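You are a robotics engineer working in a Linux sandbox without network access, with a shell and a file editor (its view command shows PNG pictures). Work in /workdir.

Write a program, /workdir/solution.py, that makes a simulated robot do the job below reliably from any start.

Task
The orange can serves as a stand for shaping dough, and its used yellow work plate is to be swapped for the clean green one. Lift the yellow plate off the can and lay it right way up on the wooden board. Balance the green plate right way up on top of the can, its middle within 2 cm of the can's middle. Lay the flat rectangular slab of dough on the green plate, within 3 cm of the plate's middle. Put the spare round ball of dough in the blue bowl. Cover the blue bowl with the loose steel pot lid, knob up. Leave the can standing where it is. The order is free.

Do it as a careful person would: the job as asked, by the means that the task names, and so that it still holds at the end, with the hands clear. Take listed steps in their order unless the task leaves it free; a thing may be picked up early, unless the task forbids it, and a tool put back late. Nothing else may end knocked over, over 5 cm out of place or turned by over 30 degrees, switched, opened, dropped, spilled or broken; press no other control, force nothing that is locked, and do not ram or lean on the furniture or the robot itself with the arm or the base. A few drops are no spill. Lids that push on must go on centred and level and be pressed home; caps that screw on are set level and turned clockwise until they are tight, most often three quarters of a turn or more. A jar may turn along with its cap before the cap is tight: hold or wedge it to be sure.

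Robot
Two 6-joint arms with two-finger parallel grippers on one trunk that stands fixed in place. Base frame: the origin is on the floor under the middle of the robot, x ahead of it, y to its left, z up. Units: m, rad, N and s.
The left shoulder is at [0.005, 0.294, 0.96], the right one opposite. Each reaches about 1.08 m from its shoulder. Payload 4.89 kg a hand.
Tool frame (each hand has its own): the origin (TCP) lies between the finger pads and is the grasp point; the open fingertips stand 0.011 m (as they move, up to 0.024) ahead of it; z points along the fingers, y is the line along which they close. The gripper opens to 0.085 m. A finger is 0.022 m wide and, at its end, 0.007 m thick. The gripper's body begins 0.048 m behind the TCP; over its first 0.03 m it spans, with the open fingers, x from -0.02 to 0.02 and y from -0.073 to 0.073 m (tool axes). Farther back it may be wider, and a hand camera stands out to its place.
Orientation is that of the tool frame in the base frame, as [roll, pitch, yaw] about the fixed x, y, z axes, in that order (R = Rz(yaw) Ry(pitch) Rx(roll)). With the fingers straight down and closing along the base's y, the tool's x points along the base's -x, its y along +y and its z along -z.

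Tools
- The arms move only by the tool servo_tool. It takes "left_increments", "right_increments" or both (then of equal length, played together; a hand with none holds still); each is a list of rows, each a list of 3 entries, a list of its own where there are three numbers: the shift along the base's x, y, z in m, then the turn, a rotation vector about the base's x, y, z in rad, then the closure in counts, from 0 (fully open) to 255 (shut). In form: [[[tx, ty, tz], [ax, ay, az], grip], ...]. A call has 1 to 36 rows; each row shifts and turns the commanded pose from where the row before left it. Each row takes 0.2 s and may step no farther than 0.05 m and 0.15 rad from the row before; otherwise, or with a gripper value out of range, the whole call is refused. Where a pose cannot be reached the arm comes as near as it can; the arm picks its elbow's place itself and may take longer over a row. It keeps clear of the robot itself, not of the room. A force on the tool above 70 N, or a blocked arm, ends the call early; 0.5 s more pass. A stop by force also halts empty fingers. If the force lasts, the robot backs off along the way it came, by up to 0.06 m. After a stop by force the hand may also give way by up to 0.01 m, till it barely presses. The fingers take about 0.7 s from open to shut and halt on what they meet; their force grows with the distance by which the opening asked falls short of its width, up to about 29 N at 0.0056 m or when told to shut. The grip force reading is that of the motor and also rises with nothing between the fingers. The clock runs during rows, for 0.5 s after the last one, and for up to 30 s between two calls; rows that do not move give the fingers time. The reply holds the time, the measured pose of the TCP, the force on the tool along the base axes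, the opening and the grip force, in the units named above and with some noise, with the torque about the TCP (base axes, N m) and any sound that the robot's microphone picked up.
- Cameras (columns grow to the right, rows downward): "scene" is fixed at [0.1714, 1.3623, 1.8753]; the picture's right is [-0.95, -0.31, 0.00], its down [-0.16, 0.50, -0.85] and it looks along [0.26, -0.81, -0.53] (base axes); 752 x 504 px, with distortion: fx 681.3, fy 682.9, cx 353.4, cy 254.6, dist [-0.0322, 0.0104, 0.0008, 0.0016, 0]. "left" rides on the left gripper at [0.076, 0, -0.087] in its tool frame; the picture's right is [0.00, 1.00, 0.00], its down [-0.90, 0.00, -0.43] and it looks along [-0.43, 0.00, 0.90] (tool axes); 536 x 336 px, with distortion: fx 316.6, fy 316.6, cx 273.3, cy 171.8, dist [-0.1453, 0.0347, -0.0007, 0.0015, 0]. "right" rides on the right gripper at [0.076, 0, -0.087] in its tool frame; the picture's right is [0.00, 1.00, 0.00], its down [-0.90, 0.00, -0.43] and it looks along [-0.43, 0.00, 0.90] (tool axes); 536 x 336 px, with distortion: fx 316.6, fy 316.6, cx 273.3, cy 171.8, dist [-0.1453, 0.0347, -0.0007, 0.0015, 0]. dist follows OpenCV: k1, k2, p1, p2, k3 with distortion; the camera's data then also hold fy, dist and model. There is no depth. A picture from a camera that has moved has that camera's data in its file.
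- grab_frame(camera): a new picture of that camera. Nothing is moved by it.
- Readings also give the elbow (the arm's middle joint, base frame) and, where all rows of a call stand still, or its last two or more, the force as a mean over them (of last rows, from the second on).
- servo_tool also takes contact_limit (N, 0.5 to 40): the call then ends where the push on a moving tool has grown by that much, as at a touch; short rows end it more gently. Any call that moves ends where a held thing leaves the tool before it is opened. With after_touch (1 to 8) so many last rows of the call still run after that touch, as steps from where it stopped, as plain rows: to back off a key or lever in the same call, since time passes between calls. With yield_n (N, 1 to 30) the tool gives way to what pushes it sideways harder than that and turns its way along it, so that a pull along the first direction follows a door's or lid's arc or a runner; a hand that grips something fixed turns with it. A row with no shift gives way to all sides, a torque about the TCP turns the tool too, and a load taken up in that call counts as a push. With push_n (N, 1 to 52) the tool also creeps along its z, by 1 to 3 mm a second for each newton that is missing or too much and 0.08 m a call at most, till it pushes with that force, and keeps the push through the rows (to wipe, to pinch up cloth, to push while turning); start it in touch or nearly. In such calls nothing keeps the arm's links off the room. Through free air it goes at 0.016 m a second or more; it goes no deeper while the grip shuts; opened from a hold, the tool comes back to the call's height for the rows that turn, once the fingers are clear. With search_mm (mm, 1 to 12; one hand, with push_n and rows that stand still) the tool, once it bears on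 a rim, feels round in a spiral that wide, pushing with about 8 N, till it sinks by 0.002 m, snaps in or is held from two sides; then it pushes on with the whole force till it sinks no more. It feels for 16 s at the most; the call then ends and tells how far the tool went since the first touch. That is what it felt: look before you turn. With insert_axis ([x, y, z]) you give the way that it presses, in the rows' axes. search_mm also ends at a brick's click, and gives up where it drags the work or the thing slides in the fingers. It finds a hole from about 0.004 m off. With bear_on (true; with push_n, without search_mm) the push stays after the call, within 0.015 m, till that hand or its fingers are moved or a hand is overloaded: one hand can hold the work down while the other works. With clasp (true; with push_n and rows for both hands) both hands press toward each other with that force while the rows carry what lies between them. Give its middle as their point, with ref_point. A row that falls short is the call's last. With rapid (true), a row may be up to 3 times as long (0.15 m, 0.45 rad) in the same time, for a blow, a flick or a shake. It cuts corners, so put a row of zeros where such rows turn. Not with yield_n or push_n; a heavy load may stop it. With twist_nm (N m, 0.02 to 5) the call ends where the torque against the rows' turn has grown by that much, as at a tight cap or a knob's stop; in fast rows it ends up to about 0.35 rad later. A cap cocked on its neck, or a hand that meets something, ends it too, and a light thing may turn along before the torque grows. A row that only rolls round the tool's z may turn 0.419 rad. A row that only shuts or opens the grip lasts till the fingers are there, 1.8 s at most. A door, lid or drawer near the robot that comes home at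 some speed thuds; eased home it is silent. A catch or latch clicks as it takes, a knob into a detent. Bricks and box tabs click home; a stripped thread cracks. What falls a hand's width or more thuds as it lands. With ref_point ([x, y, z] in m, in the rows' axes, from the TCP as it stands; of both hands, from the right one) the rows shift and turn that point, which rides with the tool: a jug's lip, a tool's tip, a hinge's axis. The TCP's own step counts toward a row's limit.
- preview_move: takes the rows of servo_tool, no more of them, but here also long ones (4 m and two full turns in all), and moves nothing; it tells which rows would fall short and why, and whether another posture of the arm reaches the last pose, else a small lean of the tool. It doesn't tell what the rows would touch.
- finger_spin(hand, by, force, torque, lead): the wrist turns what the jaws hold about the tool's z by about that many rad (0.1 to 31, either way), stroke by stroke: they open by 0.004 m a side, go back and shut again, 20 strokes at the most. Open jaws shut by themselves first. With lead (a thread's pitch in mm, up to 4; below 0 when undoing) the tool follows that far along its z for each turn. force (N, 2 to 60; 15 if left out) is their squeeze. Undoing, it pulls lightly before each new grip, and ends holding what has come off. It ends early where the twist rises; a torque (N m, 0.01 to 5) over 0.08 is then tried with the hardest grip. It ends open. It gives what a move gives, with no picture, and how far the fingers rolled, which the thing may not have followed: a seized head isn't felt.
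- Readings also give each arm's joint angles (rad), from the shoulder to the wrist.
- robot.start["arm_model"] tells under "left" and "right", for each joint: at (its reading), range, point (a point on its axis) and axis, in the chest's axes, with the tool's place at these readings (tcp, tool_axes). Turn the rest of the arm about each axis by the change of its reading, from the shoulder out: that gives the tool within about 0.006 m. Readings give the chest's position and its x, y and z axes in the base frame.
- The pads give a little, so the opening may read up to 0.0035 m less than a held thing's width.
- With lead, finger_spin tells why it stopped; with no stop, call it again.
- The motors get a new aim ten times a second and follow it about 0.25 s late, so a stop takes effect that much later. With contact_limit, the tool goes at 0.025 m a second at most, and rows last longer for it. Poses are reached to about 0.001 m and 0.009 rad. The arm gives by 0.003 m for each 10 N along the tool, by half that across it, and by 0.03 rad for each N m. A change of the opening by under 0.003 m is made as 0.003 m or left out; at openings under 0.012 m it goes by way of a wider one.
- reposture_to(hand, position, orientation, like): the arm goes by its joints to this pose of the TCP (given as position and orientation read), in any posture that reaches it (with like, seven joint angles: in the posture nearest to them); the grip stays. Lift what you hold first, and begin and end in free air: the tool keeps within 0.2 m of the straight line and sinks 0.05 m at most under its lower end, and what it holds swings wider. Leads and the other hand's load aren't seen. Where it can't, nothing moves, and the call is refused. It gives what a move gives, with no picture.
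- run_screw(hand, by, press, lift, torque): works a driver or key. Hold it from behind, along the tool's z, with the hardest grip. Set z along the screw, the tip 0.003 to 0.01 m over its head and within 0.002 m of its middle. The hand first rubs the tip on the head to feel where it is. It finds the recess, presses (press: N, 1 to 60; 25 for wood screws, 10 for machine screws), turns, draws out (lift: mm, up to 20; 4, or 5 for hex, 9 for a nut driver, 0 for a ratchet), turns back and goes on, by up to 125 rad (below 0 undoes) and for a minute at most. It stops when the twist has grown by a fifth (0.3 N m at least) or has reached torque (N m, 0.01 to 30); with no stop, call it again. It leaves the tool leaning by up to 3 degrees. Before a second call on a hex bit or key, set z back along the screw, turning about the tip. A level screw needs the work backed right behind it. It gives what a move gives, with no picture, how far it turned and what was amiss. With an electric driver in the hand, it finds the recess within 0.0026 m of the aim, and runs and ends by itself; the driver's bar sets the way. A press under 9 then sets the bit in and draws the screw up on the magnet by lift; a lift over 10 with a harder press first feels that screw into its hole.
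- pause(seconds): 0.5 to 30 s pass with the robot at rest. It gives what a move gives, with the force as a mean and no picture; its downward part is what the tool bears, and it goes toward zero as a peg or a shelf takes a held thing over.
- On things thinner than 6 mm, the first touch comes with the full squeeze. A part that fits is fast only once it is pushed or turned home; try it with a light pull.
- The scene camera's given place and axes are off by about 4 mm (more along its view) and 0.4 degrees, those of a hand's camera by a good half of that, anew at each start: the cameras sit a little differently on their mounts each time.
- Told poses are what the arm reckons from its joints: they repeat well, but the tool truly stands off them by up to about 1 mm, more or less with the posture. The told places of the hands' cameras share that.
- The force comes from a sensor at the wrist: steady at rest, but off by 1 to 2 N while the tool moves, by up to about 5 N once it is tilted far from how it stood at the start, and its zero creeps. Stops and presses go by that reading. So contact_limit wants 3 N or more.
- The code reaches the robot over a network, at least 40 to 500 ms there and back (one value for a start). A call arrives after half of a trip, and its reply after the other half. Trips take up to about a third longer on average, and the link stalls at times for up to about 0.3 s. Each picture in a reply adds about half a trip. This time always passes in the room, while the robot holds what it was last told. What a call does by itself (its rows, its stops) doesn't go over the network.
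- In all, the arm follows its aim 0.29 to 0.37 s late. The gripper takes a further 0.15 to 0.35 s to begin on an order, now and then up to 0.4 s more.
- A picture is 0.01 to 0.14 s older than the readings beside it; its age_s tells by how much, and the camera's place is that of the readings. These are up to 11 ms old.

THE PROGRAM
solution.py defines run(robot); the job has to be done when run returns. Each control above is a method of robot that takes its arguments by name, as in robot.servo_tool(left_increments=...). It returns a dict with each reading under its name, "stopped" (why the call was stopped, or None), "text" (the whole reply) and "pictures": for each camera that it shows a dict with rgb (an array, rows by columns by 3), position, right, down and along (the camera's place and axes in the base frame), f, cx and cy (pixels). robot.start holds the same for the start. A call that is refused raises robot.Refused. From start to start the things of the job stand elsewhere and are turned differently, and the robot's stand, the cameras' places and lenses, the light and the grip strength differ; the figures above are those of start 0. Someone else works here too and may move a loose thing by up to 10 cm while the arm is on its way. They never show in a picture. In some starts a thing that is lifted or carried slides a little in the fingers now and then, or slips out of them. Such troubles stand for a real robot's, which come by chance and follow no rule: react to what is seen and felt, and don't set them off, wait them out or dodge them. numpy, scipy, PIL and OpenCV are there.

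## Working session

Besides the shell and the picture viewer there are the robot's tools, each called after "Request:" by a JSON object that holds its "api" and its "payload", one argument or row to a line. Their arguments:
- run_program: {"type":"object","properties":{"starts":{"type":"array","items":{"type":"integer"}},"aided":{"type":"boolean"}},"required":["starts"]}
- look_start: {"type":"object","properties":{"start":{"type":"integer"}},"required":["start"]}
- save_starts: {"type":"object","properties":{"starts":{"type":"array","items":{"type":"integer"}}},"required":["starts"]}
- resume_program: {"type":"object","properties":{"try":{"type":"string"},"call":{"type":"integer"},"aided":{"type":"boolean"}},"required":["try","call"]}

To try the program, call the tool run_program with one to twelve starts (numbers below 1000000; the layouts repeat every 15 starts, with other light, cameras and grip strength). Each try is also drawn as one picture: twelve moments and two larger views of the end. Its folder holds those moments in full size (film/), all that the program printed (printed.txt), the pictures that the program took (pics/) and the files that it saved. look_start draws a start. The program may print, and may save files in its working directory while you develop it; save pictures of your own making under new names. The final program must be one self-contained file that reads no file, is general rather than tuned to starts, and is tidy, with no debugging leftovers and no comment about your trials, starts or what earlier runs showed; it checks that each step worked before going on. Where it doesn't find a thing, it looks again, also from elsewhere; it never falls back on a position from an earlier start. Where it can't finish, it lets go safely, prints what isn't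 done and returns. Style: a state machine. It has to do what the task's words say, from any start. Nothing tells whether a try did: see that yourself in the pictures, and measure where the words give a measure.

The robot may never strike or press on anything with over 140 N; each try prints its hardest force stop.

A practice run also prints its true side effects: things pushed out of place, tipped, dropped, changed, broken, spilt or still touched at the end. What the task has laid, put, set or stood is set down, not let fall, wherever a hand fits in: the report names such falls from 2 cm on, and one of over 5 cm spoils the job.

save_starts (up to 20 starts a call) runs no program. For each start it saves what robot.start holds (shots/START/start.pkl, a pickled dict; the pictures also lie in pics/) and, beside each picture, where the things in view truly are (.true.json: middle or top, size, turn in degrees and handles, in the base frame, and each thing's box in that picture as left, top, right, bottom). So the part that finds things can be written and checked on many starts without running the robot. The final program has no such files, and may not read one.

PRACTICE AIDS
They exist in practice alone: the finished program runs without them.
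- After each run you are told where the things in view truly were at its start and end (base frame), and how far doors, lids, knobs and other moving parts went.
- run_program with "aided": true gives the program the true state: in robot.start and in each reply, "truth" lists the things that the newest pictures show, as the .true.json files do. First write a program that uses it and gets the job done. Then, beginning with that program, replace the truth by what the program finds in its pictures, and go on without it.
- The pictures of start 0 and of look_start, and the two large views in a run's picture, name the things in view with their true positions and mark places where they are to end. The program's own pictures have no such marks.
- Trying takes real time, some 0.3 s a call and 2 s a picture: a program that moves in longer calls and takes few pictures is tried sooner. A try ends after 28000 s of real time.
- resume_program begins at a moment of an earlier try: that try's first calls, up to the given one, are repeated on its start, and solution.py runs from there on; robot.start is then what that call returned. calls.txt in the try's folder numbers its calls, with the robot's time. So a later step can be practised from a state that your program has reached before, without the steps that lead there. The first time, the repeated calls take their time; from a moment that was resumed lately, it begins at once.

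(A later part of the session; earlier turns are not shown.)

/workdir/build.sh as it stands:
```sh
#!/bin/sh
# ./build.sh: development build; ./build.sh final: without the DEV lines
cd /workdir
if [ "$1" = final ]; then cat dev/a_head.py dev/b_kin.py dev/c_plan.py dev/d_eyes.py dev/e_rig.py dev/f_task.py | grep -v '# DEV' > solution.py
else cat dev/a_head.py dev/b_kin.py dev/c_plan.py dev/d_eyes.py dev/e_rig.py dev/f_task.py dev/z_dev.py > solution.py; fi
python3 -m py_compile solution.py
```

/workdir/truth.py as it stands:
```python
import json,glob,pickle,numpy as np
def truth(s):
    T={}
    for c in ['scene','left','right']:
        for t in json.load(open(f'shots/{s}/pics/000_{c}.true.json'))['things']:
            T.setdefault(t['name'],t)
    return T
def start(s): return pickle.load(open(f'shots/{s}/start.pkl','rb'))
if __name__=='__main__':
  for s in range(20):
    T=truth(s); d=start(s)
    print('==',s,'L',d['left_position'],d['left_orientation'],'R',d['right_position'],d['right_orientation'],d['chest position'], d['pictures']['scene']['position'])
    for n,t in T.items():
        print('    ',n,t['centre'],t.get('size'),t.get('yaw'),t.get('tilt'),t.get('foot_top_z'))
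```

Request:
{"api": "run_program", "payload": {
  "starts": [201,202,203,204,205,206,207,208,209,210],
  "aided": false
}}

```text
start 201: the program ran to its end; ended at 318 s after 204 calls; force stops 0; side effects: none; picture: runs/032_start201/film.png
truly, at the start (base frame, m): fruit plate middle [0.73, 0.03, 1.026], turned -90.0 degrees; wooden board middle [0.71, 0.25, 0.908], turned 0.0 degrees; bread plate middle [0.7, -0.2, 0.964], turned -90.0 degrees; peach can middle [0.73, 0.03, 0.957], turned -90.0 degrees; dough slab middle [0.694, -0.078, 0.909], turned 175.0 degrees; dough ball middle [0.907, -0.077, 0.917], turned -91.0 degrees; soup bowl middle [0.7, -0.2, 0.931], turned -90.0 degrees; pot lid middle [0.895, 0.09, 0.922], turned -90.0 degrees; oven function knob middle [0.541, -0.528, 1.18], turned to 0.0 degrees (shut 0.0, open 120.0); silicone pot grip middle [0.5, -0.493, 1.051], turned -90.0 degrees; strainer middle [0.75, -0.373, 1.291], turned -90.0 degrees; silicone pot grip middle [0.5, -0.576, 1.051], turned -90.0 degrees; microwave door middle [0.478, -0.636, 1.391], turned to 0.0 degrees (shut 0.0, open 100.0)
truly, at the end (base frame, m): fruit plate middle [0.71, 0.248, 0.927], turned -73.0 degrees; wooden board middle [0.71, 0.25, 0.908], turned 0.0 degrees; bread plate middle [0.729, 0.03, 1.026], turned -64.0 degrees; peach can middle [0.73, 0.03, 0.957], turned -90.0 degrees; dough slab middle [0.731, 0.029, 1.033], turned -172.0 degrees; soup bowl middle [0.7, -0.2, 0.931], turned -90.0 degrees; pot lid middle [0.7, -0.2, 0.984], turned -109.0 degrees; oven function knob middle [0.541, -0.528, 1.18], turned to 0.0 degrees (shut 0.0, open 120.0); silicone pot grip middle [0.5, -0.493, 1.051], turned -90.0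 degrees; strainer middle [0.75, -0.373, 1.291], turned -90.0 degrees
truly, parts that move: oven function knob turns from 0 (shut) to 120 (open) degrees: 0 at the start, 0 to 0 on the way, 0 at the end; microwave door turns from 0 (shut) to 100 (open) degrees: 0 at the start, 0 to 0 on the way, 0 at the end; utensil unit top drawer slides from 0 (shut) to 430 (open) mm: 0 at the start, 0 to 0 on the way, 0 at the end; kettle whistle turns from 0 (shut) to 70 (open) degrees: -0 at the start, -0 to -0 on the way, -0 at the end; front right gas knob turns from 0 (shut) to 180 (open) degrees: 0 at the start, 0 to 0 on the way, 0 at the end; utensil unit second drawer slides from 0 (shut) to 430 (open) mm: 0 at the start, 0 to 0 on the way, 0 at the end

start 202: the program ran to its end; ended at 303 s after 197 calls; force stops 0; side effects: none; picture: runs/032_start202/film.png
truly, at the start (base frame, m): fruit plate middle [0.73, -0.02, 1.026], turned -90.0 degrees; wooden board middle [0.71, 0.2, 0.908], turned 0.0 degrees; bread plate middle [0.7, -0.25, 0.964], turned -90.0 degrees; peach can middle [0.73, -0.02, 0.957], turned -90.0 degrees; dough slab middle [0.839, -0.173, 0.909], turned -92.0 degrees; dough ball middle [0.907, -0.127, 0.917], turned -91.0 degrees; soup bowl middle [0.7, -0.25, 0.931], turned -90.0 degrees; pot lid middle [0.895, 0.04, 0.922], turned -90.0 degrees; oven function knob middle [0.541, -0.577, 1.18], turned to 0.0 degrees (shut 0.0, open 120.0); strainer middle [0.75, -0.423, 1.291], turned -90.0 degrees; silicone pot grip middle [0.5, -0.542, 1.051], turned -90.0 degrees; silicone pot grip middle [0.5, -0.625, 1.051], turned -90.0 degrees; microwave door middle [0.478, -0.686, 1.391], turned to 0.0 degrees (shut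 0.0, open 100.0)
truly, at the end (base frame, m): fruit plate middle [0.707, 0.204, 0.927], turned -54.0 degrees; wooden board middle [0.707, 0.204, 0.908], turned 1.0 degrees; bread plate middle [0.731, -0.021, 1.026], turned -60.0 degrees; peach can middle [0.73, -0.02, 0.957], turned -90.0 degrees; dough slab middle [0.731, -0.021, 1.033], turned -75.0 degrees; soup bowl middle [0.7, -0.25, 0.931], turned -90.0 degrees; pot lid middle [0.7, -0.25, 0.984], turned -100.0 degrees; silicone pot grip middle [0.5, -0.542, 1.051], turned -90.0 degrees; oven function knob middle [0.541, -0.577, 1.18], turned to 0.0 degrees (shut 0.0, open 120.0)
truly, parts that move: oven function knob turns from 0 (shut) to 120 (open) degrees: 0 at the start, 0 to 0 on the way, 0 at the end; microwave door turns from 0 (shut) to 100 (open) degrees: 0 at the start, 0 to 0 on the way, 0 at the end; utensil unit top drawer slides from 0 (shut) to 430 (open) mm: 0 at the start, 0 to 0 on the way, 0 at the end; kettle whistle turns from 0 (shut) to 70 (open) degrees: -0 at the start, -0 to -0 on the way, -0 at the end; front right gas knob turns from 0 (shut) to 180 (open) degrees: 0 at the start, 0 to 0 on the way, 0 at the end; utensil unit second drawer slides from 0 (shut) to 430 (open) mm: 0 at the start, 0 to 0 on the way, 0 at the end

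start 203: the program ran to its end; ended at 437 s after 280 calls; force stops 0; side effects: none; picture: runs/032_start203/film.png
truly, at the start (base frame, m): fruit plate middle [0.73, -0.02, 1.026], turned -90.0 degrees; wooden board middle [0.71, 0.2, 0.908], turned 0.0 degrees; bread plate middle [0.7, -0.25, 0.964], turned -90.0 degrees; peach can middle [0.73, -0.02, 0.957], turned -90.0 degrees; dough slab middle [0.861, -0.278, 0.909], turned 92.0 degrees; dough ball middle [0.907, -0.127, 0.917], turned -91.0 degrees; soup bowl middle [0.7, -0.25, 0.931], turned -90.0 degrees; pot lid middle [0.895, 0.04, 0.922], turned -90.0 degrees; silicone pot grip middle [0.5, -0.542, 1.051], turned -90.0 degrees; strainer middle [0.75, -0.423, 1.291], turned -90.0 degrees; microwave door middle [0.478, -0.686, 1.391], turned to 0.0 degrees (shut 0.0, open 100.0)
truly, at the end (base frame, m): fruit plate middle [0.708, 0.203, 0.927], turned -73.0 degrees; wooden board middle [0.707, 0.203, 0.908], turned 1.0 degrees; bread plate middle [0.73, -0.02, 1.026], turned -77.0 degrees; peach can middle [0.73, -0.02, 0.957], turned -90.0 degrees; dough slab middle [0.731, -0.02, 1.033], turned 113.0 degrees; soup bowl middle [0.7, -0.25, 0.931], turned -90.0 degrees; pot lid middle [0.701, -0.25, 0.984], turned -109.0 degrees; silicone pot grip middle [0.5, -0.542, 1.051], turned -90.0 degrees; oven function knob middle [0.541, -0.577, 1.18], turned to 0.0 degrees (shut 0.0, open 120.0)
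truly, parts that move: microwave door turns from 0 (shut) to 100 (open) degrees: 0 at the start, 0 to 0 on the way, 0 at the end; oven function knob turns from 0 (shut) to 120 (open) degrees: 0 at the start, 0 to 0 on the way, 0 at the end; utensil unit top drawer slides from 0 (shut) to 430 (open) mm: 0 at the start, 0 to 0 on the way, 0 at the end; kettle whistle turns from 0 (shut) to 70 (open) degrees: -0 at the start, -0 to -0 on the way, -0 at the end; front right gas knob turns from 0 (shut) to 180 (open) degrees: 0 at the start, 0 to 0 on the way, 0 at the end; utensil unit second drawer slides from 0 (shut) to 430 (open) mm: 0 at the start, 0 to 0 on the way, 0 at the end
Setback in lift: stopped in row 4 (right hand): the held thing left the tool; the commanded pose is now the measured one
Setback in carry: the ball has slipped out
Setback in lift: stopped in row 5 (left hand): the held thing left the tool; the commanded pose is now the measured one

start 204: the program ran to its end; ended at 420 s after 221 calls; force stops 0; side effects: none; picture: runs/032_start204/film.png
truly, at the start (base frame, m): fruit plate middle [0.68, -0.07, 1.026], turned -90.0 degrees; wooden board middle [0.66, 0.15, 0.908], turned 0.0 degrees; bread plate middle [0.65, -0.3, 0.964], turned -90.0 degrees; peach can middle [0.68, -0.07, 0.957], turned -90.0 degrees; dough slab middle [0.73, -0.175, 0.909], turned -1.0 degrees; dough ball middle [0.857, -0.177, 0.917], turned -91.0 degrees; soup bowl middle [0.65, -0.3, 0.931], turned -90.0 degrees; pot lid middle [0.845, -0.01, 0.922], turned -90.0 degrees
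truly, at the end (base frame, m): fruit plate middle [0.658, 0.151, 0.927], turned -70.0 degrees; wooden board middle [0.659, 0.151, 0.908], turned 0.0 degrees; bread plate middle [0.683, -0.063, 1.026], turned -87.0 degrees; peach can middle [0.68, -0.07, 0.957], turned -90.0 degrees; dough slab middle [0.683, -0.063, 1.033], turned 55.0 degrees; soup bowl middle [0.65, -0.3, 0.931], turned -90.0 degrees; pot lid middle [0.65, -0.3, 0.984], turned 10.0 degrees; strainer middle [0.7, -0.473, 1.291], turned -90.0 degrees; silicone pot grip middle [0.45, -0.592, 1.051], turned -90.0 degrees; oven function knob middle [0.491, -0.628, 1.18], turned to 0.0 degrees (shut 0.0, open 120.0)
truly, parts that move: utensil unit top drawer slides from 0 (shut) to 430 (open) mm: 0 at the start, 0 to 0 on the way, 0 at the end; kettle whistle turns from 0 (shut) to 70 (open) degrees: -0 at the start, -0 to -0 on the way, -0 at the end; front right gas knob turns from 0 (shut) to 180 (open) degrees: 0 at the start, 0 to 0 on the way, 0 at the end; oven function knob turns from 0 (shut) to 120 (open) degrees: 0 at the start, 0 to 0 on the way, 0 at the end; oven door turns from 0 (shut) to 88 (open) degrees: -0 at the start, -0 to -0 on the way, -0 at the end
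Setback in put_aside: the way ahead is no longer clear

start 205: the program ran to its end; ended at 314 s after 192 calls; force stops 0; side effects: none; picture: runs/032_start205/film.png
truly, at the start (base frame, m): fruit plate middle [0.63, -0.02, 1.026], turned -90.0 degrees; wooden board middle [0.576, 0.246, 0.908], turned 177.0 degrees; bread plate middle [0.6, -0.25, 0.964], turned -90.0 degrees; peach can middle [0.63, -0.02, 0.957], turned -90.0 degrees; dough slab middle [0.735, -0.216, 0.909], turned -158.0 degrees; dough ball middle [0.807, -0.127, 0.917], turned -91.0 degrees; soup bowl middle [0.6, -0.25, 0.931], turned -90.0 degrees; pot lid middle [0.795, 0.04, 0.922], turned -90.0 degrees; strainer middle [0.65, -0.423, 1.291], turned -90.0 degrees; silicone pot grip middle [0.4, -0.542, 1.051], turned -90.0 degrees; tea strainer middle [0.82, -0.434, 1.279], turned -90.0 degrees; wooden spoon middle [0.897, -0.198, 1.05], turned -162.0 degrees
truly, at the end (base frame, m): fruit plate middle [0.576, 0.248, 0.927], turned -47.0 degrees; wooden board middle [0.576, 0.246, 0.908], turned 177.0 degrees; bread plate middle [0.628, -0.021, 1.026], turned -80.0 degrees; peach can middle [0.63, -0.02, 0.957], turned -90.0 degrees; dough slab middle [0.627, -0.021, 1.033], turned -98.0 degrees; soup bowl middle [0.6, -0.25, 0.931], turned -90.0 degrees; pot lid middle [0.599, -0.249, 0.984], turned -142.0 degrees; strainer middle [0.65, -0.423, 1.291], turned -90.0 degrees; oven function knob middle [0.441, -0.577, 1.18], turned to 0.0 degrees (shut 0.0, open 120.0); silicone pot grip middle [0.4, -0.542, 1.051], turned -90.0 degrees
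truly, parts that move: oven function knob turns from 0 (shut) to 120 (open) degrees: 0 at the start, 0 to 0 on the way, 0 at the end; front right gas knob turns from 0 (shut) to 180 (open) degrees: 0 at the start, 0 to 0 on the way, 0 at the end; kettle whistle turns from 0 (shut) to 70 (open) degrees: -0 at the start, -0 to -0 on the way, -0 at the end; back right gas knob turns from 0 (shut) to 180 (open) degrees: 0 at the start, 0 to 0 on the way, 0 at the end; utensil unit top drawer slides from 0 (shut) to 430 (open) mm: 0 at the start, 0 to 0 on the way, 0 at the end; oven door turns from 0 (shut) to 88 (open) degrees: -0 at the start, -0 to -0 on the way, -0 at the end; utensil unit second drawer slides from 0 (shut) to 430 (open) mm: 0 at the start, 0 to 0 on the way, 0 at the end

start 206: the program ran to its end; ended at 292 s after 190 calls; force stops 0; side effects: none; picture: runs/032_start206/film.png
truly, at the start (base frame, m): fruit plate middle [0.68, 0.03, 1.026], turned -90.0 degrees; wooden board middle [0.579, 0.252, 0.908], turned 85.0 degrees; bread plate middle [0.65, -0.2, 0.964], turned -90.0 degrees; peach can middle [0.68, 0.03, 0.957], turned -90.0 degrees; dough slab middle [0.758, -0.073, 0.909], turned -97.0 degrees; dough ball middle [0.857, -0.077, 0.917], turned -91.0 degrees; soup bowl middle [0.65, -0.2, 0.931], turned -90.0 degrees; pot lid middle [0.845, 0.09, 0.922], turned -90.0 degrees; strainer middle [0.7, -0.373, 1.291], turned -90.0 degrees; silicone pot grip middle [0.45, -0.493, 1.051], turned -90.0 degrees; tea strainer middle [0.87, -0.385, 1.279], turned -90.0 degrees; wooden spoon middle [0.947, -0.148, 1.05], turned -162.0 degrees
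truly, at the end (base frame, m): fruit plate middle [0.579, 0.253, 0.927], turned -63.0 degrees; wooden board middle [0.579, 0.252, 0.908], turned 85.0 degrees; bread plate middle [0.681, 0.029, 1.026], turned -90.0 degrees; peach can middle [0.68, 0.03, 0.957], turned -90.0 degrees; dough slab middle [0.681, 0.03, 1.033], turned -105.0 degrees; soup bowl middle [0.65, -0.2, 0.931], turned -89.0 degrees; pot lid middle [0.65, -0.199, 0.984], turned -116.0 degrees; oven function knob middle [0.491, -0.528, 1.18], turned to 0.0 degrees (shut 0.0, open 120.0); silicone pot grip middle [0.45, -0.493, 1.051], turned -90.0 degrees; strainer middle [0.7, -0.373, 1.291], turned -90.0 degrees; silicone pot grip middle [0.45, -0.576, 1.051], turned -90.0 degrees
truly, parts that move: oven function knob turns from 0 (shut) to 120 (open) degrees: 0 at the start, 0 to 0 on the way, 0 at the end; utensil unit top drawer slides from 0 (shut) to 430 (open) mm: 0 at the start, 0 to 0 on the way, 0 at the end; front right gas knob turns from 0 (shut) to 180 (open) degrees: 0 at the start, 0 to 0 on the way, 0 at the end; microwave door turns from 0 (shut) to 100 (open) degrees: 0 at the start, 0 to 0 on the way, 0 at the end; oven door turns from 0 (shut) to 88 (open) degrees: -0 at the start, -0 to -0 on the way, -0 at the end; utensil unit second drawer slides from 0 (shut) to 430 (open) mm: 0 at the start, 0 to 0 on the way, 0 at the end; kettle whistle turns from 0 (shut) to 70 (open) degrees: -0 at the start, -0 to -0 on the way, -0 at the end

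start 207: the program ran to its end; ended at 308 s after 184 calls; force stops 0; side effects: none; picture: runs/032_start207/film.png
truly, at the start (base frame, m): fruit plate middle [0.58, 0.08, 1.026], turned -90.0 degrees; wooden board middle [0.505, 0.281, 0.908], turned -174.0 degrees; bread plate middle [0.55, -0.15, 0.964], turned -90.0 degrees; peach can middle [0.58, 0.08, 0.957], turned -90.0 degrees; dough slab middle [0.662, -0.277, 0.909], turned 79.0 degrees; dough ball middle [0.757, -0.027, 0.917], turned -91.0 degrees; soup bowl middle [0.55, -0.15, 0.931], turned -90.0 degrees; pot lid middle [0.745, 0.14, 0.922], turned -90.0 degrees; strainer middle [0.6, -0.323, 1.291], turned -90.0 degrees; silicone pot grip middle [0.35, -0.442, 1.051], turned -90.0 degrees
truly, at the end (base frame, m): fruit plate middle [0.504, 0.282, 0.927], turned -28.0 degrees; wooden board middle [0.505, 0.281, 0.908], turned -174.0 degrees; bread plate middle [0.578, 0.08, 1.026], turned -96.0 degrees; peach can middle [0.58, 0.08, 0.957], turned -90.0 degrees; dough slab middle [0.579, 0.08, 1.033], turned 52.0 degrees; soup bowl middle [0.55, -0.15, 0.931], turned -90.0 degrees; pot lid middle [0.552, -0.15, 0.984], turned -115.0 degrees; strainer middle [0.6, -0.323, 1.291], turned -90.0 degrees; oven function knob middle [0.391, -0.477, 1.18], turned to 0.0 degrees (shut 0.0, open 120.0); silicone pot grip middle [0.35, -0.442, 1.051], turned -90.0 degrees; silicone pot grip middle [0.35, -0.525, 1.051], turned -90.0 degrees; microwave door middle [0.328, -0.586, 1.391], turned to 0.0 degrees (shut 0.0, open 100.0)
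truly, parts that move: oven function knob turns from 0 (shut) to 120 (open) degrees: 0 at the start, 0 to 0 on the way, 0 at the end; microwave door turns from 0 (shut) to 100 (open) degrees: 0 at the start, 0 to 0 on the way, 0 at the end; front right gas knob turns from 0 (shut) to 180 (open) degrees: 0 at the start, 0 to 0 on the way, 0 at the end; utensil unit top drawer slides from 0 (shut) to 430 (open) mm: 0 at the start, 0 to 0 on the way, 0 at the end; oven door turns from 0 (shut) to 88 (open) degrees: -0 at the start, -0 to -0 on the way, -0 at the end; utensil unit second drawer slides from 0 (shut) to 430 (open) mm: 0 at the start, 0 to 0 on the way, 0 at the end

start 208: the program ran to its end; ended at 321 s after 159 calls; force stops 0; side effects: none; picture: runs/032_start208/film.png
truly, at the start (base frame, m): fruit plate middle [0.68, 0.03, 1.026], turned -90.0 degrees; wooden board middle [0.597, 0.214, 0.908], turned -1.0 degrees; bread plate middle [0.65, -0.2, 0.964], turned -90.0 degrees; peach can middle [0.68, 0.03, 0.957], turned -90.0 degrees; dough slab middle [0.694, -0.335, 0.909], turned 20.0 degrees; dough ball middle [0.857, -0.077, 0.917], turned -91.0 degrees; soup bowl middle [0.65, -0.2, 0.931], turned -90.0 degrees; pot lid middle [0.845, 0.09, 0.922], turned -90.0 degrees; oven function knob middle [0.491, -0.527, 1.18], turned to 0.0 degrees (shut 0.0, open 120.0); silicone pot grip middle [0.45, -0.492, 1.051], turned -90.0 degrees; strainer middle [0.7, -0.373, 1.291], turned -90.0 degrees
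truly, at the end (base frame, m): fruit plate middle [0.598, 0.216, 0.927], turned -97.0 degrees; wooden board middle [0.597, 0.214, 0.908], turned -1.0 degrees; bread plate middle [0.681, 0.03, 1.026], turned -89.0 degrees; peach can middle [0.68, 0.03, 0.957], turned -90.0 degrees; dough slab middle [0.77, -0.336, 0.909], turned 19.0 degrees; soup bowl middle [0.65, -0.2, 0.931], turned -90.0 degrees; pot lid middle [0.655, -0.202, 0.984], turned -119.0 degrees; oven function knob middle [0.491, -0.527, 1.18], turned to 0.0 degrees (shut 0.0, open 120.0); silicone pot grip middle [0.45, -0.492, 1.051], turned -90.0 degrees; strainer middle [0.7, -0.373, 1.291], turned -90.0 degrees; silicone pot grip middle [0.45, -0.575, 1.051], turned -90.0 degrees
truly, parts that move: oven function knob turns from 0 (shut) to 120 (open) degrees: 0 at the start, 0 to 0 on the way, 0 at the end; front right gas knob turns from 0 (shut) to 180 (open) degrees: 0 at the start, 0 to 0 on the way, 0 at the end; kettle whistle turns from 0 (shut) to 70 (open) degrees: -0 at the start, -0 to -0 on the way, -0 at the end; back right gas knob turns from 0 (shut) to 180 (open) degrees: 0 at the start, 0 to 0 on the way, 0 at the end; back middle gas knob turns from 0 (shut) to 180 (open) degrees: 0 at the start, 0 to 0 on the way, 0 at the end; utensil unit top drawer slides from 0 (shut) to 430 (open) mm: 0 at the start, 0 to 0 on the way, 0 at the end; oven door turns from 0 (shut) to 88 (open) degrees: -0 at the start, -0 to -0 on the way, -0 at the end; utensil unit second drawer slides from 0 (shut) to 430 (open) mm: 0 at the start, 0 to 0 on the way, 0 at the end
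Not done: lay the slab of dough on the green plate.

start 209: the program ran to its end; ended at 367 s after 227 calls; force stops 0; side effects: none; picture: runs/032_start209/film.png
truly, at the start (base frame, m): fruit plate middle [0.68, -0.02, 1.026], turned -90.0 degrees; wooden board middle [0.598, 0.185, 0.908], turned 93.0 degrees; bread plate middle [0.65, -0.25, 0.964], turned -90.0 degrees; peach can middle [0.68, -0.02, 0.957], turned -90.0 degrees; dough slab middle [0.778, -0.156, 0.909], turned 178.0 degrees; dough ball middle [0.857, -0.127, 0.917], turned -91.0 degrees; soup bowl middle [0.65, -0.25, 0.931], turned -90.0 degrees; pot lid middle [0.845, 0.04, 0.922], turned -90.0 degrees; oven function knob middle [0.491, -0.577, 1.18], turned to 0.0 degrees (shut 0.0, open 120.0); strainer middle [0.7, -0.423, 1.291], turned -90.0 degrees; silicone pot grip middle [0.45, -0.542, 1.051], turned -90.0 degrees; silicone pot grip middle [0.45, -0.626, 1.051], turned -90.0 degrees; microwave door middle [0.428, -0.686, 1.391], turned to 0.0 degrees (shut 0.0, open 100.0); tea strainer middle [0.87, -0.434, 1.279], turned -90.0 degrees
truly, at the end (base frame, m): fruit plate middle [0.597, 0.189, 0.927], turned -97.0 degrees; wooden board middle [0.598, 0.185, 0.908], turned 93.0 degrees; bread plate middle [0.682, -0.02, 1.026], turned -88.0 degrees; peach can middle [0.68, -0.02, 0.957], turned -90.0 degrees; dough slab middle [0.681, -0.02, 1.033], turned -172.0 degrees; soup bowl middle [0.65, -0.25, 0.931], turned -90.0 degrees; pot lid middle [0.65, -0.25, 0.984], turned -99.0 degrees; oven function knob middle [0.491, -0.577, 1.18], turned to 0.0 degrees (shut 0.0, open 120.0); silicone pot grip middle [0.45, -0.542, 1.051], turned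 -90.0 degrees; strainer middle [0.7, -0.423, 1.291], turned -90.0 degrees
truly, parts that move: oven function knob turns from 0 (shut) to 120 (open) degrees: 0 at the start, 0 to 0 on the way, 0 at the end; microwave door turns from 0 (shut) to 100 (open) degrees: 0 at the start, 0 to 0 on the way, 0 at the end; utensil unit top drawer slides from 0 (shut) to 430 (open) mm: 0 at the start, 0 to 0 on the way, 0 at the end; front right gas knob turns from 0 (shut) to 180 (open) degrees: 0 at the start, 0 to 0 on the way, 0 at the end; oven door turns from 0 (shut) to 88 (open) degrees: -0 at the start, -0 to -0 on the way, -0 at the end; utensil unit second drawer slides from 0 (shut) to 430 (open) mm: 0 at the start, 0 to 0 on the way, 0 at the end; kettle whistle turns from 0 (shut) to 70 (open) degrees: -0 at the start, -0 to -0 on the way, -0 at the end
Setback in carry: the ball has slipped out

start 210: the program ran to its end; ended at 319 s after 192 calls; force stops 0; side effects: none; picture: runs/032_start210/film.png
truly, at the start (base frame, m): fruit plate middle [0.63, 0.03, 1.026], turned -90.0 degrees; wooden board middle [0.561, 0.227, 0.908], turned -95.0 degrees; bread plate middle [0.6, -0.2, 0.964], turned -90.0 degrees; peach can middle [0.63, 0.03, 0.957], turned -90.0 degrees; dough slab middle [0.753, -0.23, 0.909], turned 95.0 degrees; dough ball middle [0.807, -0.077, 0.917], turned -91.0 degrees; soup bowl middle [0.6, -0.2, 0.931], turned -90.0 degrees; pot lid middle [0.795, 0.09, 0.922], turned -90.0 degrees; silicone pot grip middle [0.4, -0.492, 1.051], turned -90.0 degrees; strainer middle [0.65, -0.373, 1.291], turned -90.0 degrees
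truly, at the end (base frame, m): fruit plate middle [0.564, 0.228, 0.927], turned -85.0 degrees; wooden board middle [0.561, 0.227, 0.908], turned -95.0 degrees; bread plate middle [0.631, 0.032, 1.026], turned -80.0 degrees; peach can middle [0.63, 0.03, 0.957], turned -90.0 degrees; dough slab middle [0.629, 0.03, 1.033], turned 8.0 degrees; soup bowl middle [0.6, -0.2, 0.931], turned -90.0 degrees; pot lid middle [0.605, -0.198, 0.984], turned -114.0 degrees; strainer middle [0.65, -0.373, 1.291], turned -90.0 degrees; oven function knob middle [0.441, -0.527, 1.18], turned to 0.0 degrees (shut 0.0, open 120.0); silicone pot grip middle [0.4, -0.492, 1.051], turned -90.0 degrees; silicone pot grip middle [0.4, -0.575, 1.051], turned -90.0 degrees
truly, parts that move: oven function knob turns from 0 (shut) to 120 (open) degrees: 0 at the start, 0 to 0 on the way, 0 at the end; utensil unit top drawer slides from 0 (shut) to 430 (open) mm: 0 at the start, 0 to 0 on the way, 0 at the end; front right gas knob turns from 0 (shut) to 180 (open) degrees: 0 at the start, 0 to 0 on the way, 0 at the end; utensil unit second drawer slides from 0 (shut) to 430 (open) mm: 0 at the start, 0 to 0 on the way, 0 at the end
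```

```bash
cd /workdir; cp solution.py sol_final_032.py; ls runs/032_start208 runs/032_start208/pics | head -30; cat runs/032_start208/printed.txt; cat feas.py | head -60; cat t1.py | head -40
```

```text
runs/032_start208:
calls.txt
film
film.png
pics
printed.txt
solution.py

runs/032_start208/pics:
000_left.json
000_left.png
000_right.json
000_right.png
000_scene.json
000_scene.png
004_left.json
004_left.png
005_right.json
005_right.png
006_scene.json
006_scene.png
010_left.json
010_left.png
011_right.json
011_right.png
015_left.json
015_left.png
016_right.json
016_right.png
020_left.json
Not done: lay the slab of dough on the green plate.
import sys,time,numpy as np
from st import *
from truth import truth,start
NAMES={'fruit plate':'yellow','bread plate':'green','peach can':'can','soup bowl':'bowl','pot lid':'lid','wooden board':'board','dough slab':'slab','dough ball':'ball'}
def job(s):
    st=start(s); rig=S.Rig(Robot(st)); e=S.Eyes.__new__(S.Eyes); e.rig=rig
    e.things={NAMES[n]:S.Thing(NAMES[n],np.array(t['centre'])-H[NAMES[n]]/2*S.UP,S.turn(np.radians(t['yaw'])*S.UP)) for n,t in truth(s).items() if n in NAMES}
    e.doubted=set(); e.carried={}; e.carrier=None; e.seen=set(); e.unseen={}
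    c=e.things['can'].p; e.room=S.Room(c[0]-0.188,c[1]-0.428)
    j=S.Job.__new__(S.Job); j.rig=rig; j.eyes=e; j.things=e.things; j.supports=dict(S.SUPPORTS); j.failed={n:[] for n in S.STEPS}; return j
def displaced(j,name,rng,margin=0.004):
    T=j.things; t=T[name]
    for _ in range(200):
        n=S.Thing(name,t.p+rng.uniform(0.05,0.1)*S.heading(rng.uniform(0,7)),S.turn(rng.normal(0,0.15)*S.UP)@t.R)
        pts=n.p+np.vstack([S.LID_RIM if name=='lid' else S.SHAPES[name]]*1)@n.R.T
        pts=np.vstack([n.p+(pts-n.p)*k+0.003*S.UP*(1-k) for k in (1,0.7,0.4)]+[(pts+np.roll(pts,26,0))/2] )
        sp=j.space('left',T,True).without(name)
        if sp.distance(pts,len(pts),('counter',)).min()>margin and pts[:,0].min()>j.eyes.room.front+0.01: return n
def best(j,name,**ch):
    old=dict(j.things); j.things.update(ch); p=j.plans(name,S.HANDS,j.things); j.things.update(old)
    return '%6.1f%s'%(p[0].score*1e3,'P' if p[0].push is not None else 'L' if name=='slab' and p[0].grasp.width>0.08 else ' ') if p else '   --  '
def on(j,name,sup): return S.Thing(name,S.seat(j.things[sup],name),np.eye(3))
if __name__=='__main__':
    name=sys.argv[1]; rng=np.random.default_rng(int(sys.argv[2])); t0=time.time()
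    for s in range(15):
        j=job(s); T=j.things; T['yellow']=on(j,'yellow','board'); o='%2d'%s
        for k in range(int(sys.argv[3])):
            n=displaced(j,name,rng) if k else T[name]
            if n is None: continue
            rel=n.p-T['can'].p; o+=' |(%.2f %.2f)'%tuple(rel[:2])
            if name=='slab': o+=best(j,name,slab=n)+best(j,name,slab=n,green=on(j,'green','can'))
            else: o+=best(j,name,**{name:n,'green':on(j,'green','can'),'slab':S.Thing('slab',S.seat(on(j,'green','can'),'slab'),np.eye(3))})
        print(o,flush=True)
    print(time.time()-t0)
from st import *
def mkjob(e):
    j=S.Job.__new__(S.Job); j.rig=e.rig; j.eyes=e; j.things=e.things; j.supports=dict(S.SUPPORTS); j.failed={n:[] for n in S.STEPS}; return j
if __name__=='__main__':
    e,d=restore('015_start1',26); e.update(); j=mkjob(e); T=e.things
    on=S.Thing('green',S.seat(T['can'],'green'),np.eye(3)); away=S.Thing('green',np.array([0.5,0.5,0.9]),np.eye(3))
    for tag,g in (('bowl',T['green']),('can',on),('away',away)):
        th=dict(T,green=g)
        for h in S.HANDS:
            o=S.grasps(T['slab']); sp=j.space(h,th,True); sc=S.rate_grasps(sp,T['slab'],o,'counter'); i=np.argmax(sc)
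            gap=np.array([sp.clearance(o.p[o.width==w],o.R[o.width==w],w,touch=('slab','counter')).max() for w in np.unique(o.width)])
            print(tag,h,round(sc[i],4),o.R[i][:,2].round(2),o.width[i],gap.round(4))
```

View /workdir/runs/032_start208/film.png

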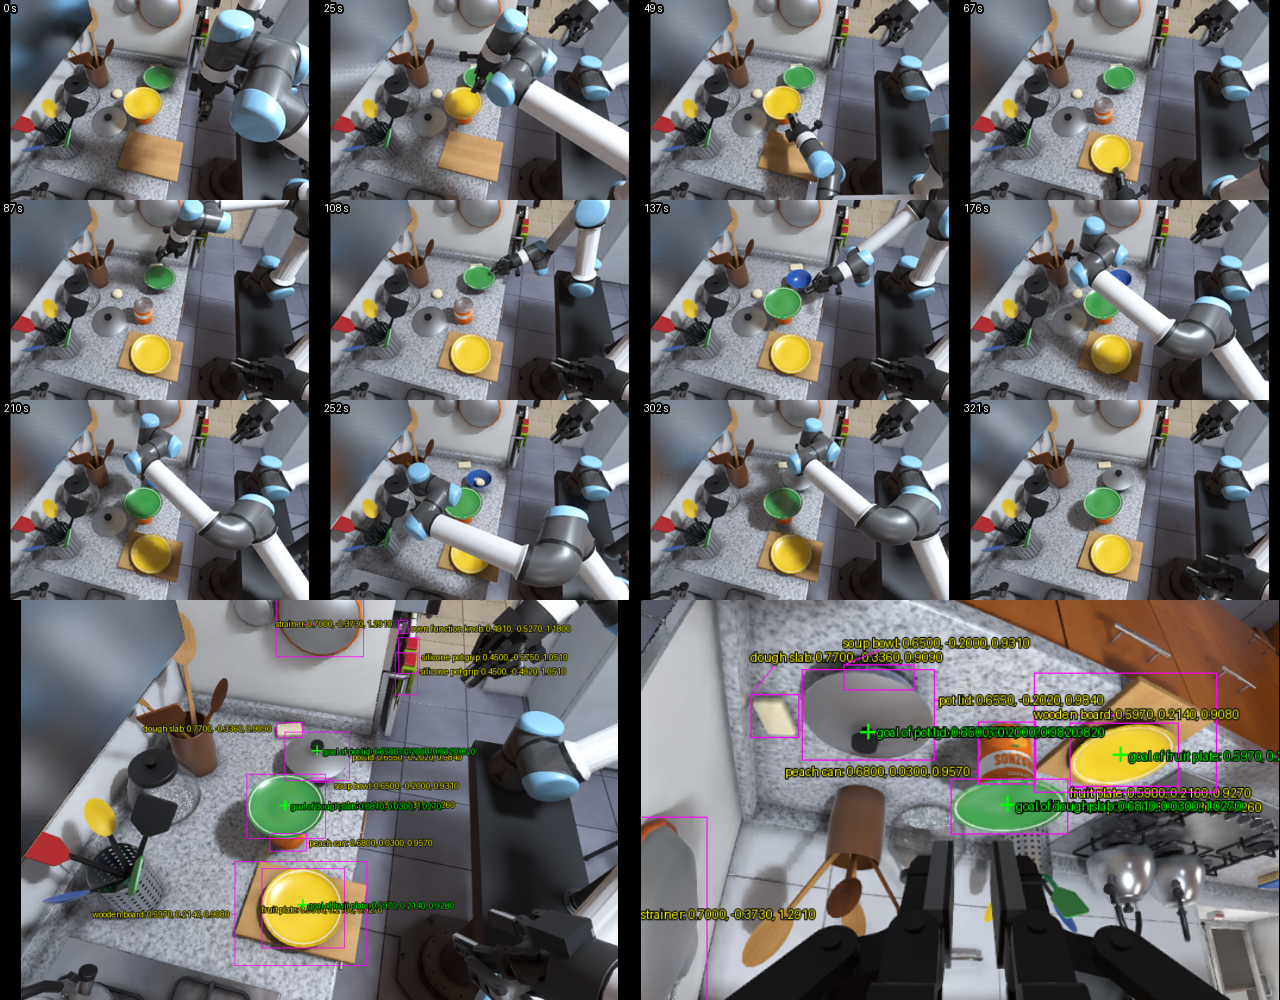

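```bash
cd /workdir; ./build.sh; cat runs/032_start208/calls.txt | sed -n 60,110p | cut -c1-110
```

```text
60 126.6 s grab_frame
61 128.4 s servo_tool
62 131.1 s servo_tool
63 131.5 s grab_frame
64 132.1 s grab_frame
65 134.2 s servo_tool
66 136.7 s servo_tool
67 137.0 s grab_frame
68 137.6 s grab_frame
69 143.1 s servo_tool
70 150.8 s servo_tool
71 151.2 s grab_frame
72 151.8 s grab_frame
73 159.4 s servo_tool
74 159.8 s grab_frame
75 160.4 s grab_frame
76 176.0 s servo_tool
77 176.4 s grab_frame
78 177.0 s grab_frame
79 182.4 s servo_tool
80 182.8 s grab_frame
81 183.3 s grab_frame
82 185.1 s servo_tool
83 188.3 s servo_tool
84 188.7 s grab_frame
85 189.3 s grab_frame
86 191.7 s servo_tool
87 193.0 s pause
88 194.4 s pause
89 195.8 s pause
90 197.2 s pause
91 199.2 s servo_tool
92 199.6 s grab_frame
93 200.2 s grab_frame
94 205.4 s servo_tool
95 205.8 s grab_frame
96 206.3 s grab_frame
97 209.9 s servo_tool
98 210.3 s grab_frame
99 210.9 s grab_frame
100 214.3 s servo_tool
101 214.7 s grab_frame
102 215.2 s grab_frame
103 218.2 s servo_tool
104 221.1 s servo_tool
105 221.4 s grab_frame
106 222.0 s grab_frame
107 224.2 s servo_tool
108 226.6 s servo_tool
109 227.0 s grab_frame
110 227.5 s grab_frame
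```

Request:
{"api": "run_program", "payload": {
  "starts": [208,204,203,209],
  "aided": true
}}

```text
start 208: the program ran to its end; ended at 490 s after 259 calls; force stops 0; side effects: none; picture: runs/033_start208/film.png
truly, at the start (base frame, m): fruit plate middle [0.68, 0.03, 1.026], turned -90.0 degrees; wooden board middle [0.597, 0.214, 0.908], turned -1.0 degrees; bread plate middle [0.65, -0.2, 0.964], turned -90.0 degrees; peach can middle [0.68, 0.03, 0.957], turned -90.0 degrees; dough slab middle [0.694, -0.335, 0.909], turned 20.0 degrees; dough ball middle [0.857, -0.077, 0.917], turned -91.0 degrees; soup bowl middle [0.65, -0.2, 0.931], turned -90.0 degrees; pot lid middle [0.845, 0.09, 0.922], turned -90.0 degrees; oven function knob middle [0.491, -0.527, 1.18], turned to 0.0 degrees (shut 0.0, open 120.0); silicone pot grip middle [0.45, -0.492, 1.051], turned -90.0 degrees; strainer middle [0.7, -0.373, 1.291], turned -90.0 degrees
truly, at the end (base frame, m): fruit plate middle [0.597, 0.214, 0.927], turned -18.0 degrees; wooden board middle [0.597, 0.214, 0.908], turned -1.0 degrees; bread plate middle [0.682, 0.031, 1.026], turned -87.0 degrees; peach can middle [0.68, 0.03, 0.957], turned -90.0 degrees; dough slab middle [0.683, 0.031, 1.033], turned -68.0 degrees; soup bowl middle [0.65, -0.2, 0.931], turned -90.0 degrees; pot lid middle [0.652, -0.2, 0.984], turned -117.0 degrees; oven function knob middle [0.491, -0.527, 1.18], turned to 0.0 degrees (shut 0.0, open 120.0); silicone pot grip middle [0.45, -0.492, 1.051], turned -90.0 degrees; strainer middle [0.7, -0.373, 1.291], turned -90.0 degrees; silicone pot grip middle [0.45, -0.575, 1.051], turned -90.0 degrees
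truly, parts that move: oven function knob turns from 0 (shut) to 120 (open) degrees: 0 at the start, 0 to 0 on the way, 0 at the end; utensil unit top drawer slides from 0 (shut) to 430 (open) mm: 0 at the start, 0 to 0 on the way, 0 at the end; oven door turns from 0 (shut) to 88 (open) degrees: -0 at the start, -0 to -0 on the way, -0 at the end; utensil unit second drawer slides from 0 (shut) to 430 (open) mm: 0 at the start, 0 to 0 on the way, 0 at the end; kettle whistle turns from 0 (shut) to 70 (open) degrees: -0 at the start, -0 to -0 on the way, -0 at the end
Setback in carry: the ball has slipped out

start 204: the program ran to its end; ended at 505 s after 267 calls; force stops 0; side effects: none; picture: runs/033_start204/film.png
truly, at the start (base frame, m): fruit plate middle [0.68, -0.07, 1.026], turned -90.0 degrees; wooden board middle [0.66, 0.15, 0.908], turned 0.0 degrees; bread plate middle [0.65, -0.3, 0.964], turned -90.0 degrees; peach can middle [0.68, -0.07, 0.957], turned -90.0 degrees; dough slab middle [0.73, -0.175, 0.909], turned -1.0 degrees; dough ball middle [0.857, -0.177, 0.917], turned -91.0 degrees; soup bowl middle [0.65, -0.3, 0.931], turned -90.0 degrees; pot lid middle [0.845, -0.01, 0.922], turned -90.0 degrees
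truly, at the end (base frame, m): fruit plate middle [0.66, 0.15, 0.927], turned -59.0 degrees; wooden board middle [0.66, 0.15, 0.908], turned 0.0 degrees; bread plate middle [0.682, -0.069, 1.026], turned -82.0 degrees; peach can middle [0.68, -0.07, 0.957], turned -90.0 degrees; dough slab middle [0.681, -0.068, 1.033], turned 60.0 degrees; soup bowl middle [0.649, -0.302, 0.931], turned -89.0 degrees; pot lid middle [0.65, -0.302, 0.984], turned -85.0 degrees; strainer middle [0.7, -0.473, 1.291], turned -90.0 degrees; silicone pot grip middle [0.45, -0.592, 1.051], turned -90.0 degrees; oven function knob middle [0.491, -0.628, 1.18], turned to 0.0 degrees (shut 0.0, open 120.0)
truly, parts that move: utensil unit top drawer slides from 0 (shut) to 430 (open) mm: 0 at the start, 0 to 0 on the way, 0 at the end; kettle whistle turns from 0 (shut) to 70 (open) degrees: -0 at the start, -0 to -0 on the way, -0 at the end; front right gas knob turns from 0 (shut) to 180 (open) degrees: 0 at the start, 0 to 0 on the way, 0 at the end; oven function knob turns from 0 (shut) to 120 (open) degrees: 0 at the start, 0 to 0 on the way, 0 at the end; oven door turns from 0 (shut) to 88 (open) degrees: -0 at the start, -0 to -0 on the way, -0 at the end; utensil unit second drawer slides from 0 (shut) to 430 (open) mm: 0 at the start, 0 to 0 on the way, 0 at the end
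Setback in carry: the ball has slipped out

start 203: the program ran to its end; ended at 289 s after 199 calls; force stops 0; side effects: none; picture: runs/033_start203/film.png
truly, at the start (base frame, m): fruit plate middle [0.73, -0.02, 1.026], turned -90.0 degrees; wooden board middle [0.71, 0.2, 0.908], turned 0.0 degrees; bread plate middle [0.7, -0.25, 0.964], turned -90.0 degrees; peach can middle [0.73, -0.02, 0.957], turned -90.0 degrees; dough slab middle [0.861, -0.278, 0.909], turned 92.0 degrees; dough ball middle [0.907, -0.127, 0.917], turned -91.0 degrees; soup bowl middle [0.7, -0.25, 0.931], turned -90.0 degrees; pot lid middle [0.895, 0.04, 0.922], turned -90.0 degrees; silicone pot grip middle [0.5, -0.542, 1.051], turned -90.0 degrees; strainer middle [0.75, -0.423, 1.291], turned -90.0 degrees; microwave door middle [0.478, -0.686, 1.391], turned to 0.0 degrees (shut 0.0, open 100.0)
truly, at the end (base frame, m): fruit plate middle [0.707, 0.197, 0.927], turned -55.0 degrees; wooden board middle [0.71, 0.2, 0.908], turned 0.0 degrees; bread plate middle [0.73, -0.019, 1.026], turned -88.0 degrees; peach can middle [0.73, -0.02, 0.957], turned -90.0 degrees; dough slab middle [0.731, -0.02, 1.033], turned 113.0 degrees; soup bowl middle [0.7, -0.25, 0.931], turned -90.0 degrees; pot lid middle [0.698, -0.248, 0.984], turned -85.0 degrees; silicone pot grip middle [0.5, -0.542, 1.051], turned -90.0 degrees; oven function knob middle [0.541, -0.577, 1.18], turned to 0.0 degrees (shut 0.0, open 120.0)
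truly, parts that move: microwave door turns from 0 (shut) to 100 (open) degrees: 0 at the start, 0 to 0 on the way, 0 at the end; oven function knob turns from 0 (shut) to 120 (open) degrees: 0 at the start, 0 to 0 on the way, 0 at the end; utensil unit top drawer slides from 0 (shut) to 430 (open) mm: 0 at the start, 0 to 0 on the way, 0 at the end; oven door turns from 0 (shut) to 88 (open) degrees: -0 at the start, -0 to -0 on the way, -0 at the end; utensil unit second drawer slides from 0 (shut) to 430 (open) mm: 0 at the start, 0 to 0 on the way, 0 at the end; kettle whistle turns from 0 (shut) to 70 (open) degrees: -0 at the start, -0 to -0 on the way, -0 at the end

start 209: the program ran to its end; ended at 359 s after 227 calls; force stops 0; side effects: none; picture: runs/033_start209/film.png
truly, at the start (base frame, m): fruit plate middle [0.68, -0.02, 1.026], turned -90.0 degrees; wooden board middle [0.598, 0.185, 0.908], turned 93.0 degrees; bread plate middle [0.65, -0.25, 0.964], turned -90.0 degrees; peach can middle [0.68, -0.02, 0.957], turned -90.0 degrees; dough slab middle [0.778, -0.156, 0.909], turned 178.0 degrees; dough ball middle [0.857, -0.127, 0.917], turned -91.0 degrees; soup bowl middle [0.65, -0.25, 0.931], turned -90.0 degrees; pot lid middle [0.845, 0.04, 0.922], turned -90.0 degrees; oven function knob middle [0.491, -0.577, 1.18], turned to 0.0 degrees (shut 0.0, open 120.0); strainer middle [0.7, -0.423, 1.291], turned -90.0 degrees; silicone pot grip middle [0.45, -0.542, 1.051], turned -90.0 degrees; silicone pot grip middle [0.45, -0.626, 1.051], turned -90.0 degrees; microwave door middle [0.428, -0.686, 1.391], turned to 0.0 degrees (shut 0.0, open 100.0); tea strainer middle [0.87, -0.434, 1.279], turned -90.0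 degrees
truly, at the end (base frame, m): fruit plate middle [0.6, 0.19, 0.927], turned -86.0 degrees; wooden board middle [0.598, 0.185, 0.908], turned 93.0 degrees; bread plate middle [0.681, -0.019, 1.026], turned -88.0 degrees; peach can middle [0.68, -0.02, 0.957], turned -90.0 degrees; dough slab middle [0.681, -0.018, 1.033], turned -172.0 degrees; soup bowl middle [0.65, -0.25, 0.931], turned -90.0 degrees; pot lid middle [0.65, -0.249, 0.984], turned -103.0 degrees; oven function knob middle [0.491, -0.577, 1.18], turned to 0.0 degrees (shut 0.0, open 120.0); silicone pot grip middle [0.45, -0.542, 1.051], turned -90.0 degrees; strainer middle [0.7, -0.423, 1.291], turned -90.0 degrees
truly, parts that move: oven function knob turns from 0 (shut) to 120 (open) degrees: 0 at the start, 0 to 0 on the way, 0 at the end; microwave door turns from 0 (shut) to 100 (open) degrees: 0 at the start, 0 to 0 on the way, 0 at the end; utensil unit top drawer slides from 0 (shut) to 430 (open) mm: 0 at the start, 0 to 0 on the way, 0 at the end; front right gas knob turns from 0 (shut) to 180 (open) degrees: 0 at the start, 0 to 0 on the way, 0 at the end; oven door turns from 0 (shut) to 88 (open) degrees: -0 at the start, -0 to -0 on the way, -0 at the end; utensil unit second drawer slides from 0 (shut) to 430 (open) mm: 0 at the start, 0 to 0 on the way, 0 at the end; kettle whistle turns from 0 (shut) to 70 (open) degrees: -0 at the start, -0 to -0 on the way, -0 at the end
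Setback in carry: the ball has slipped out
```

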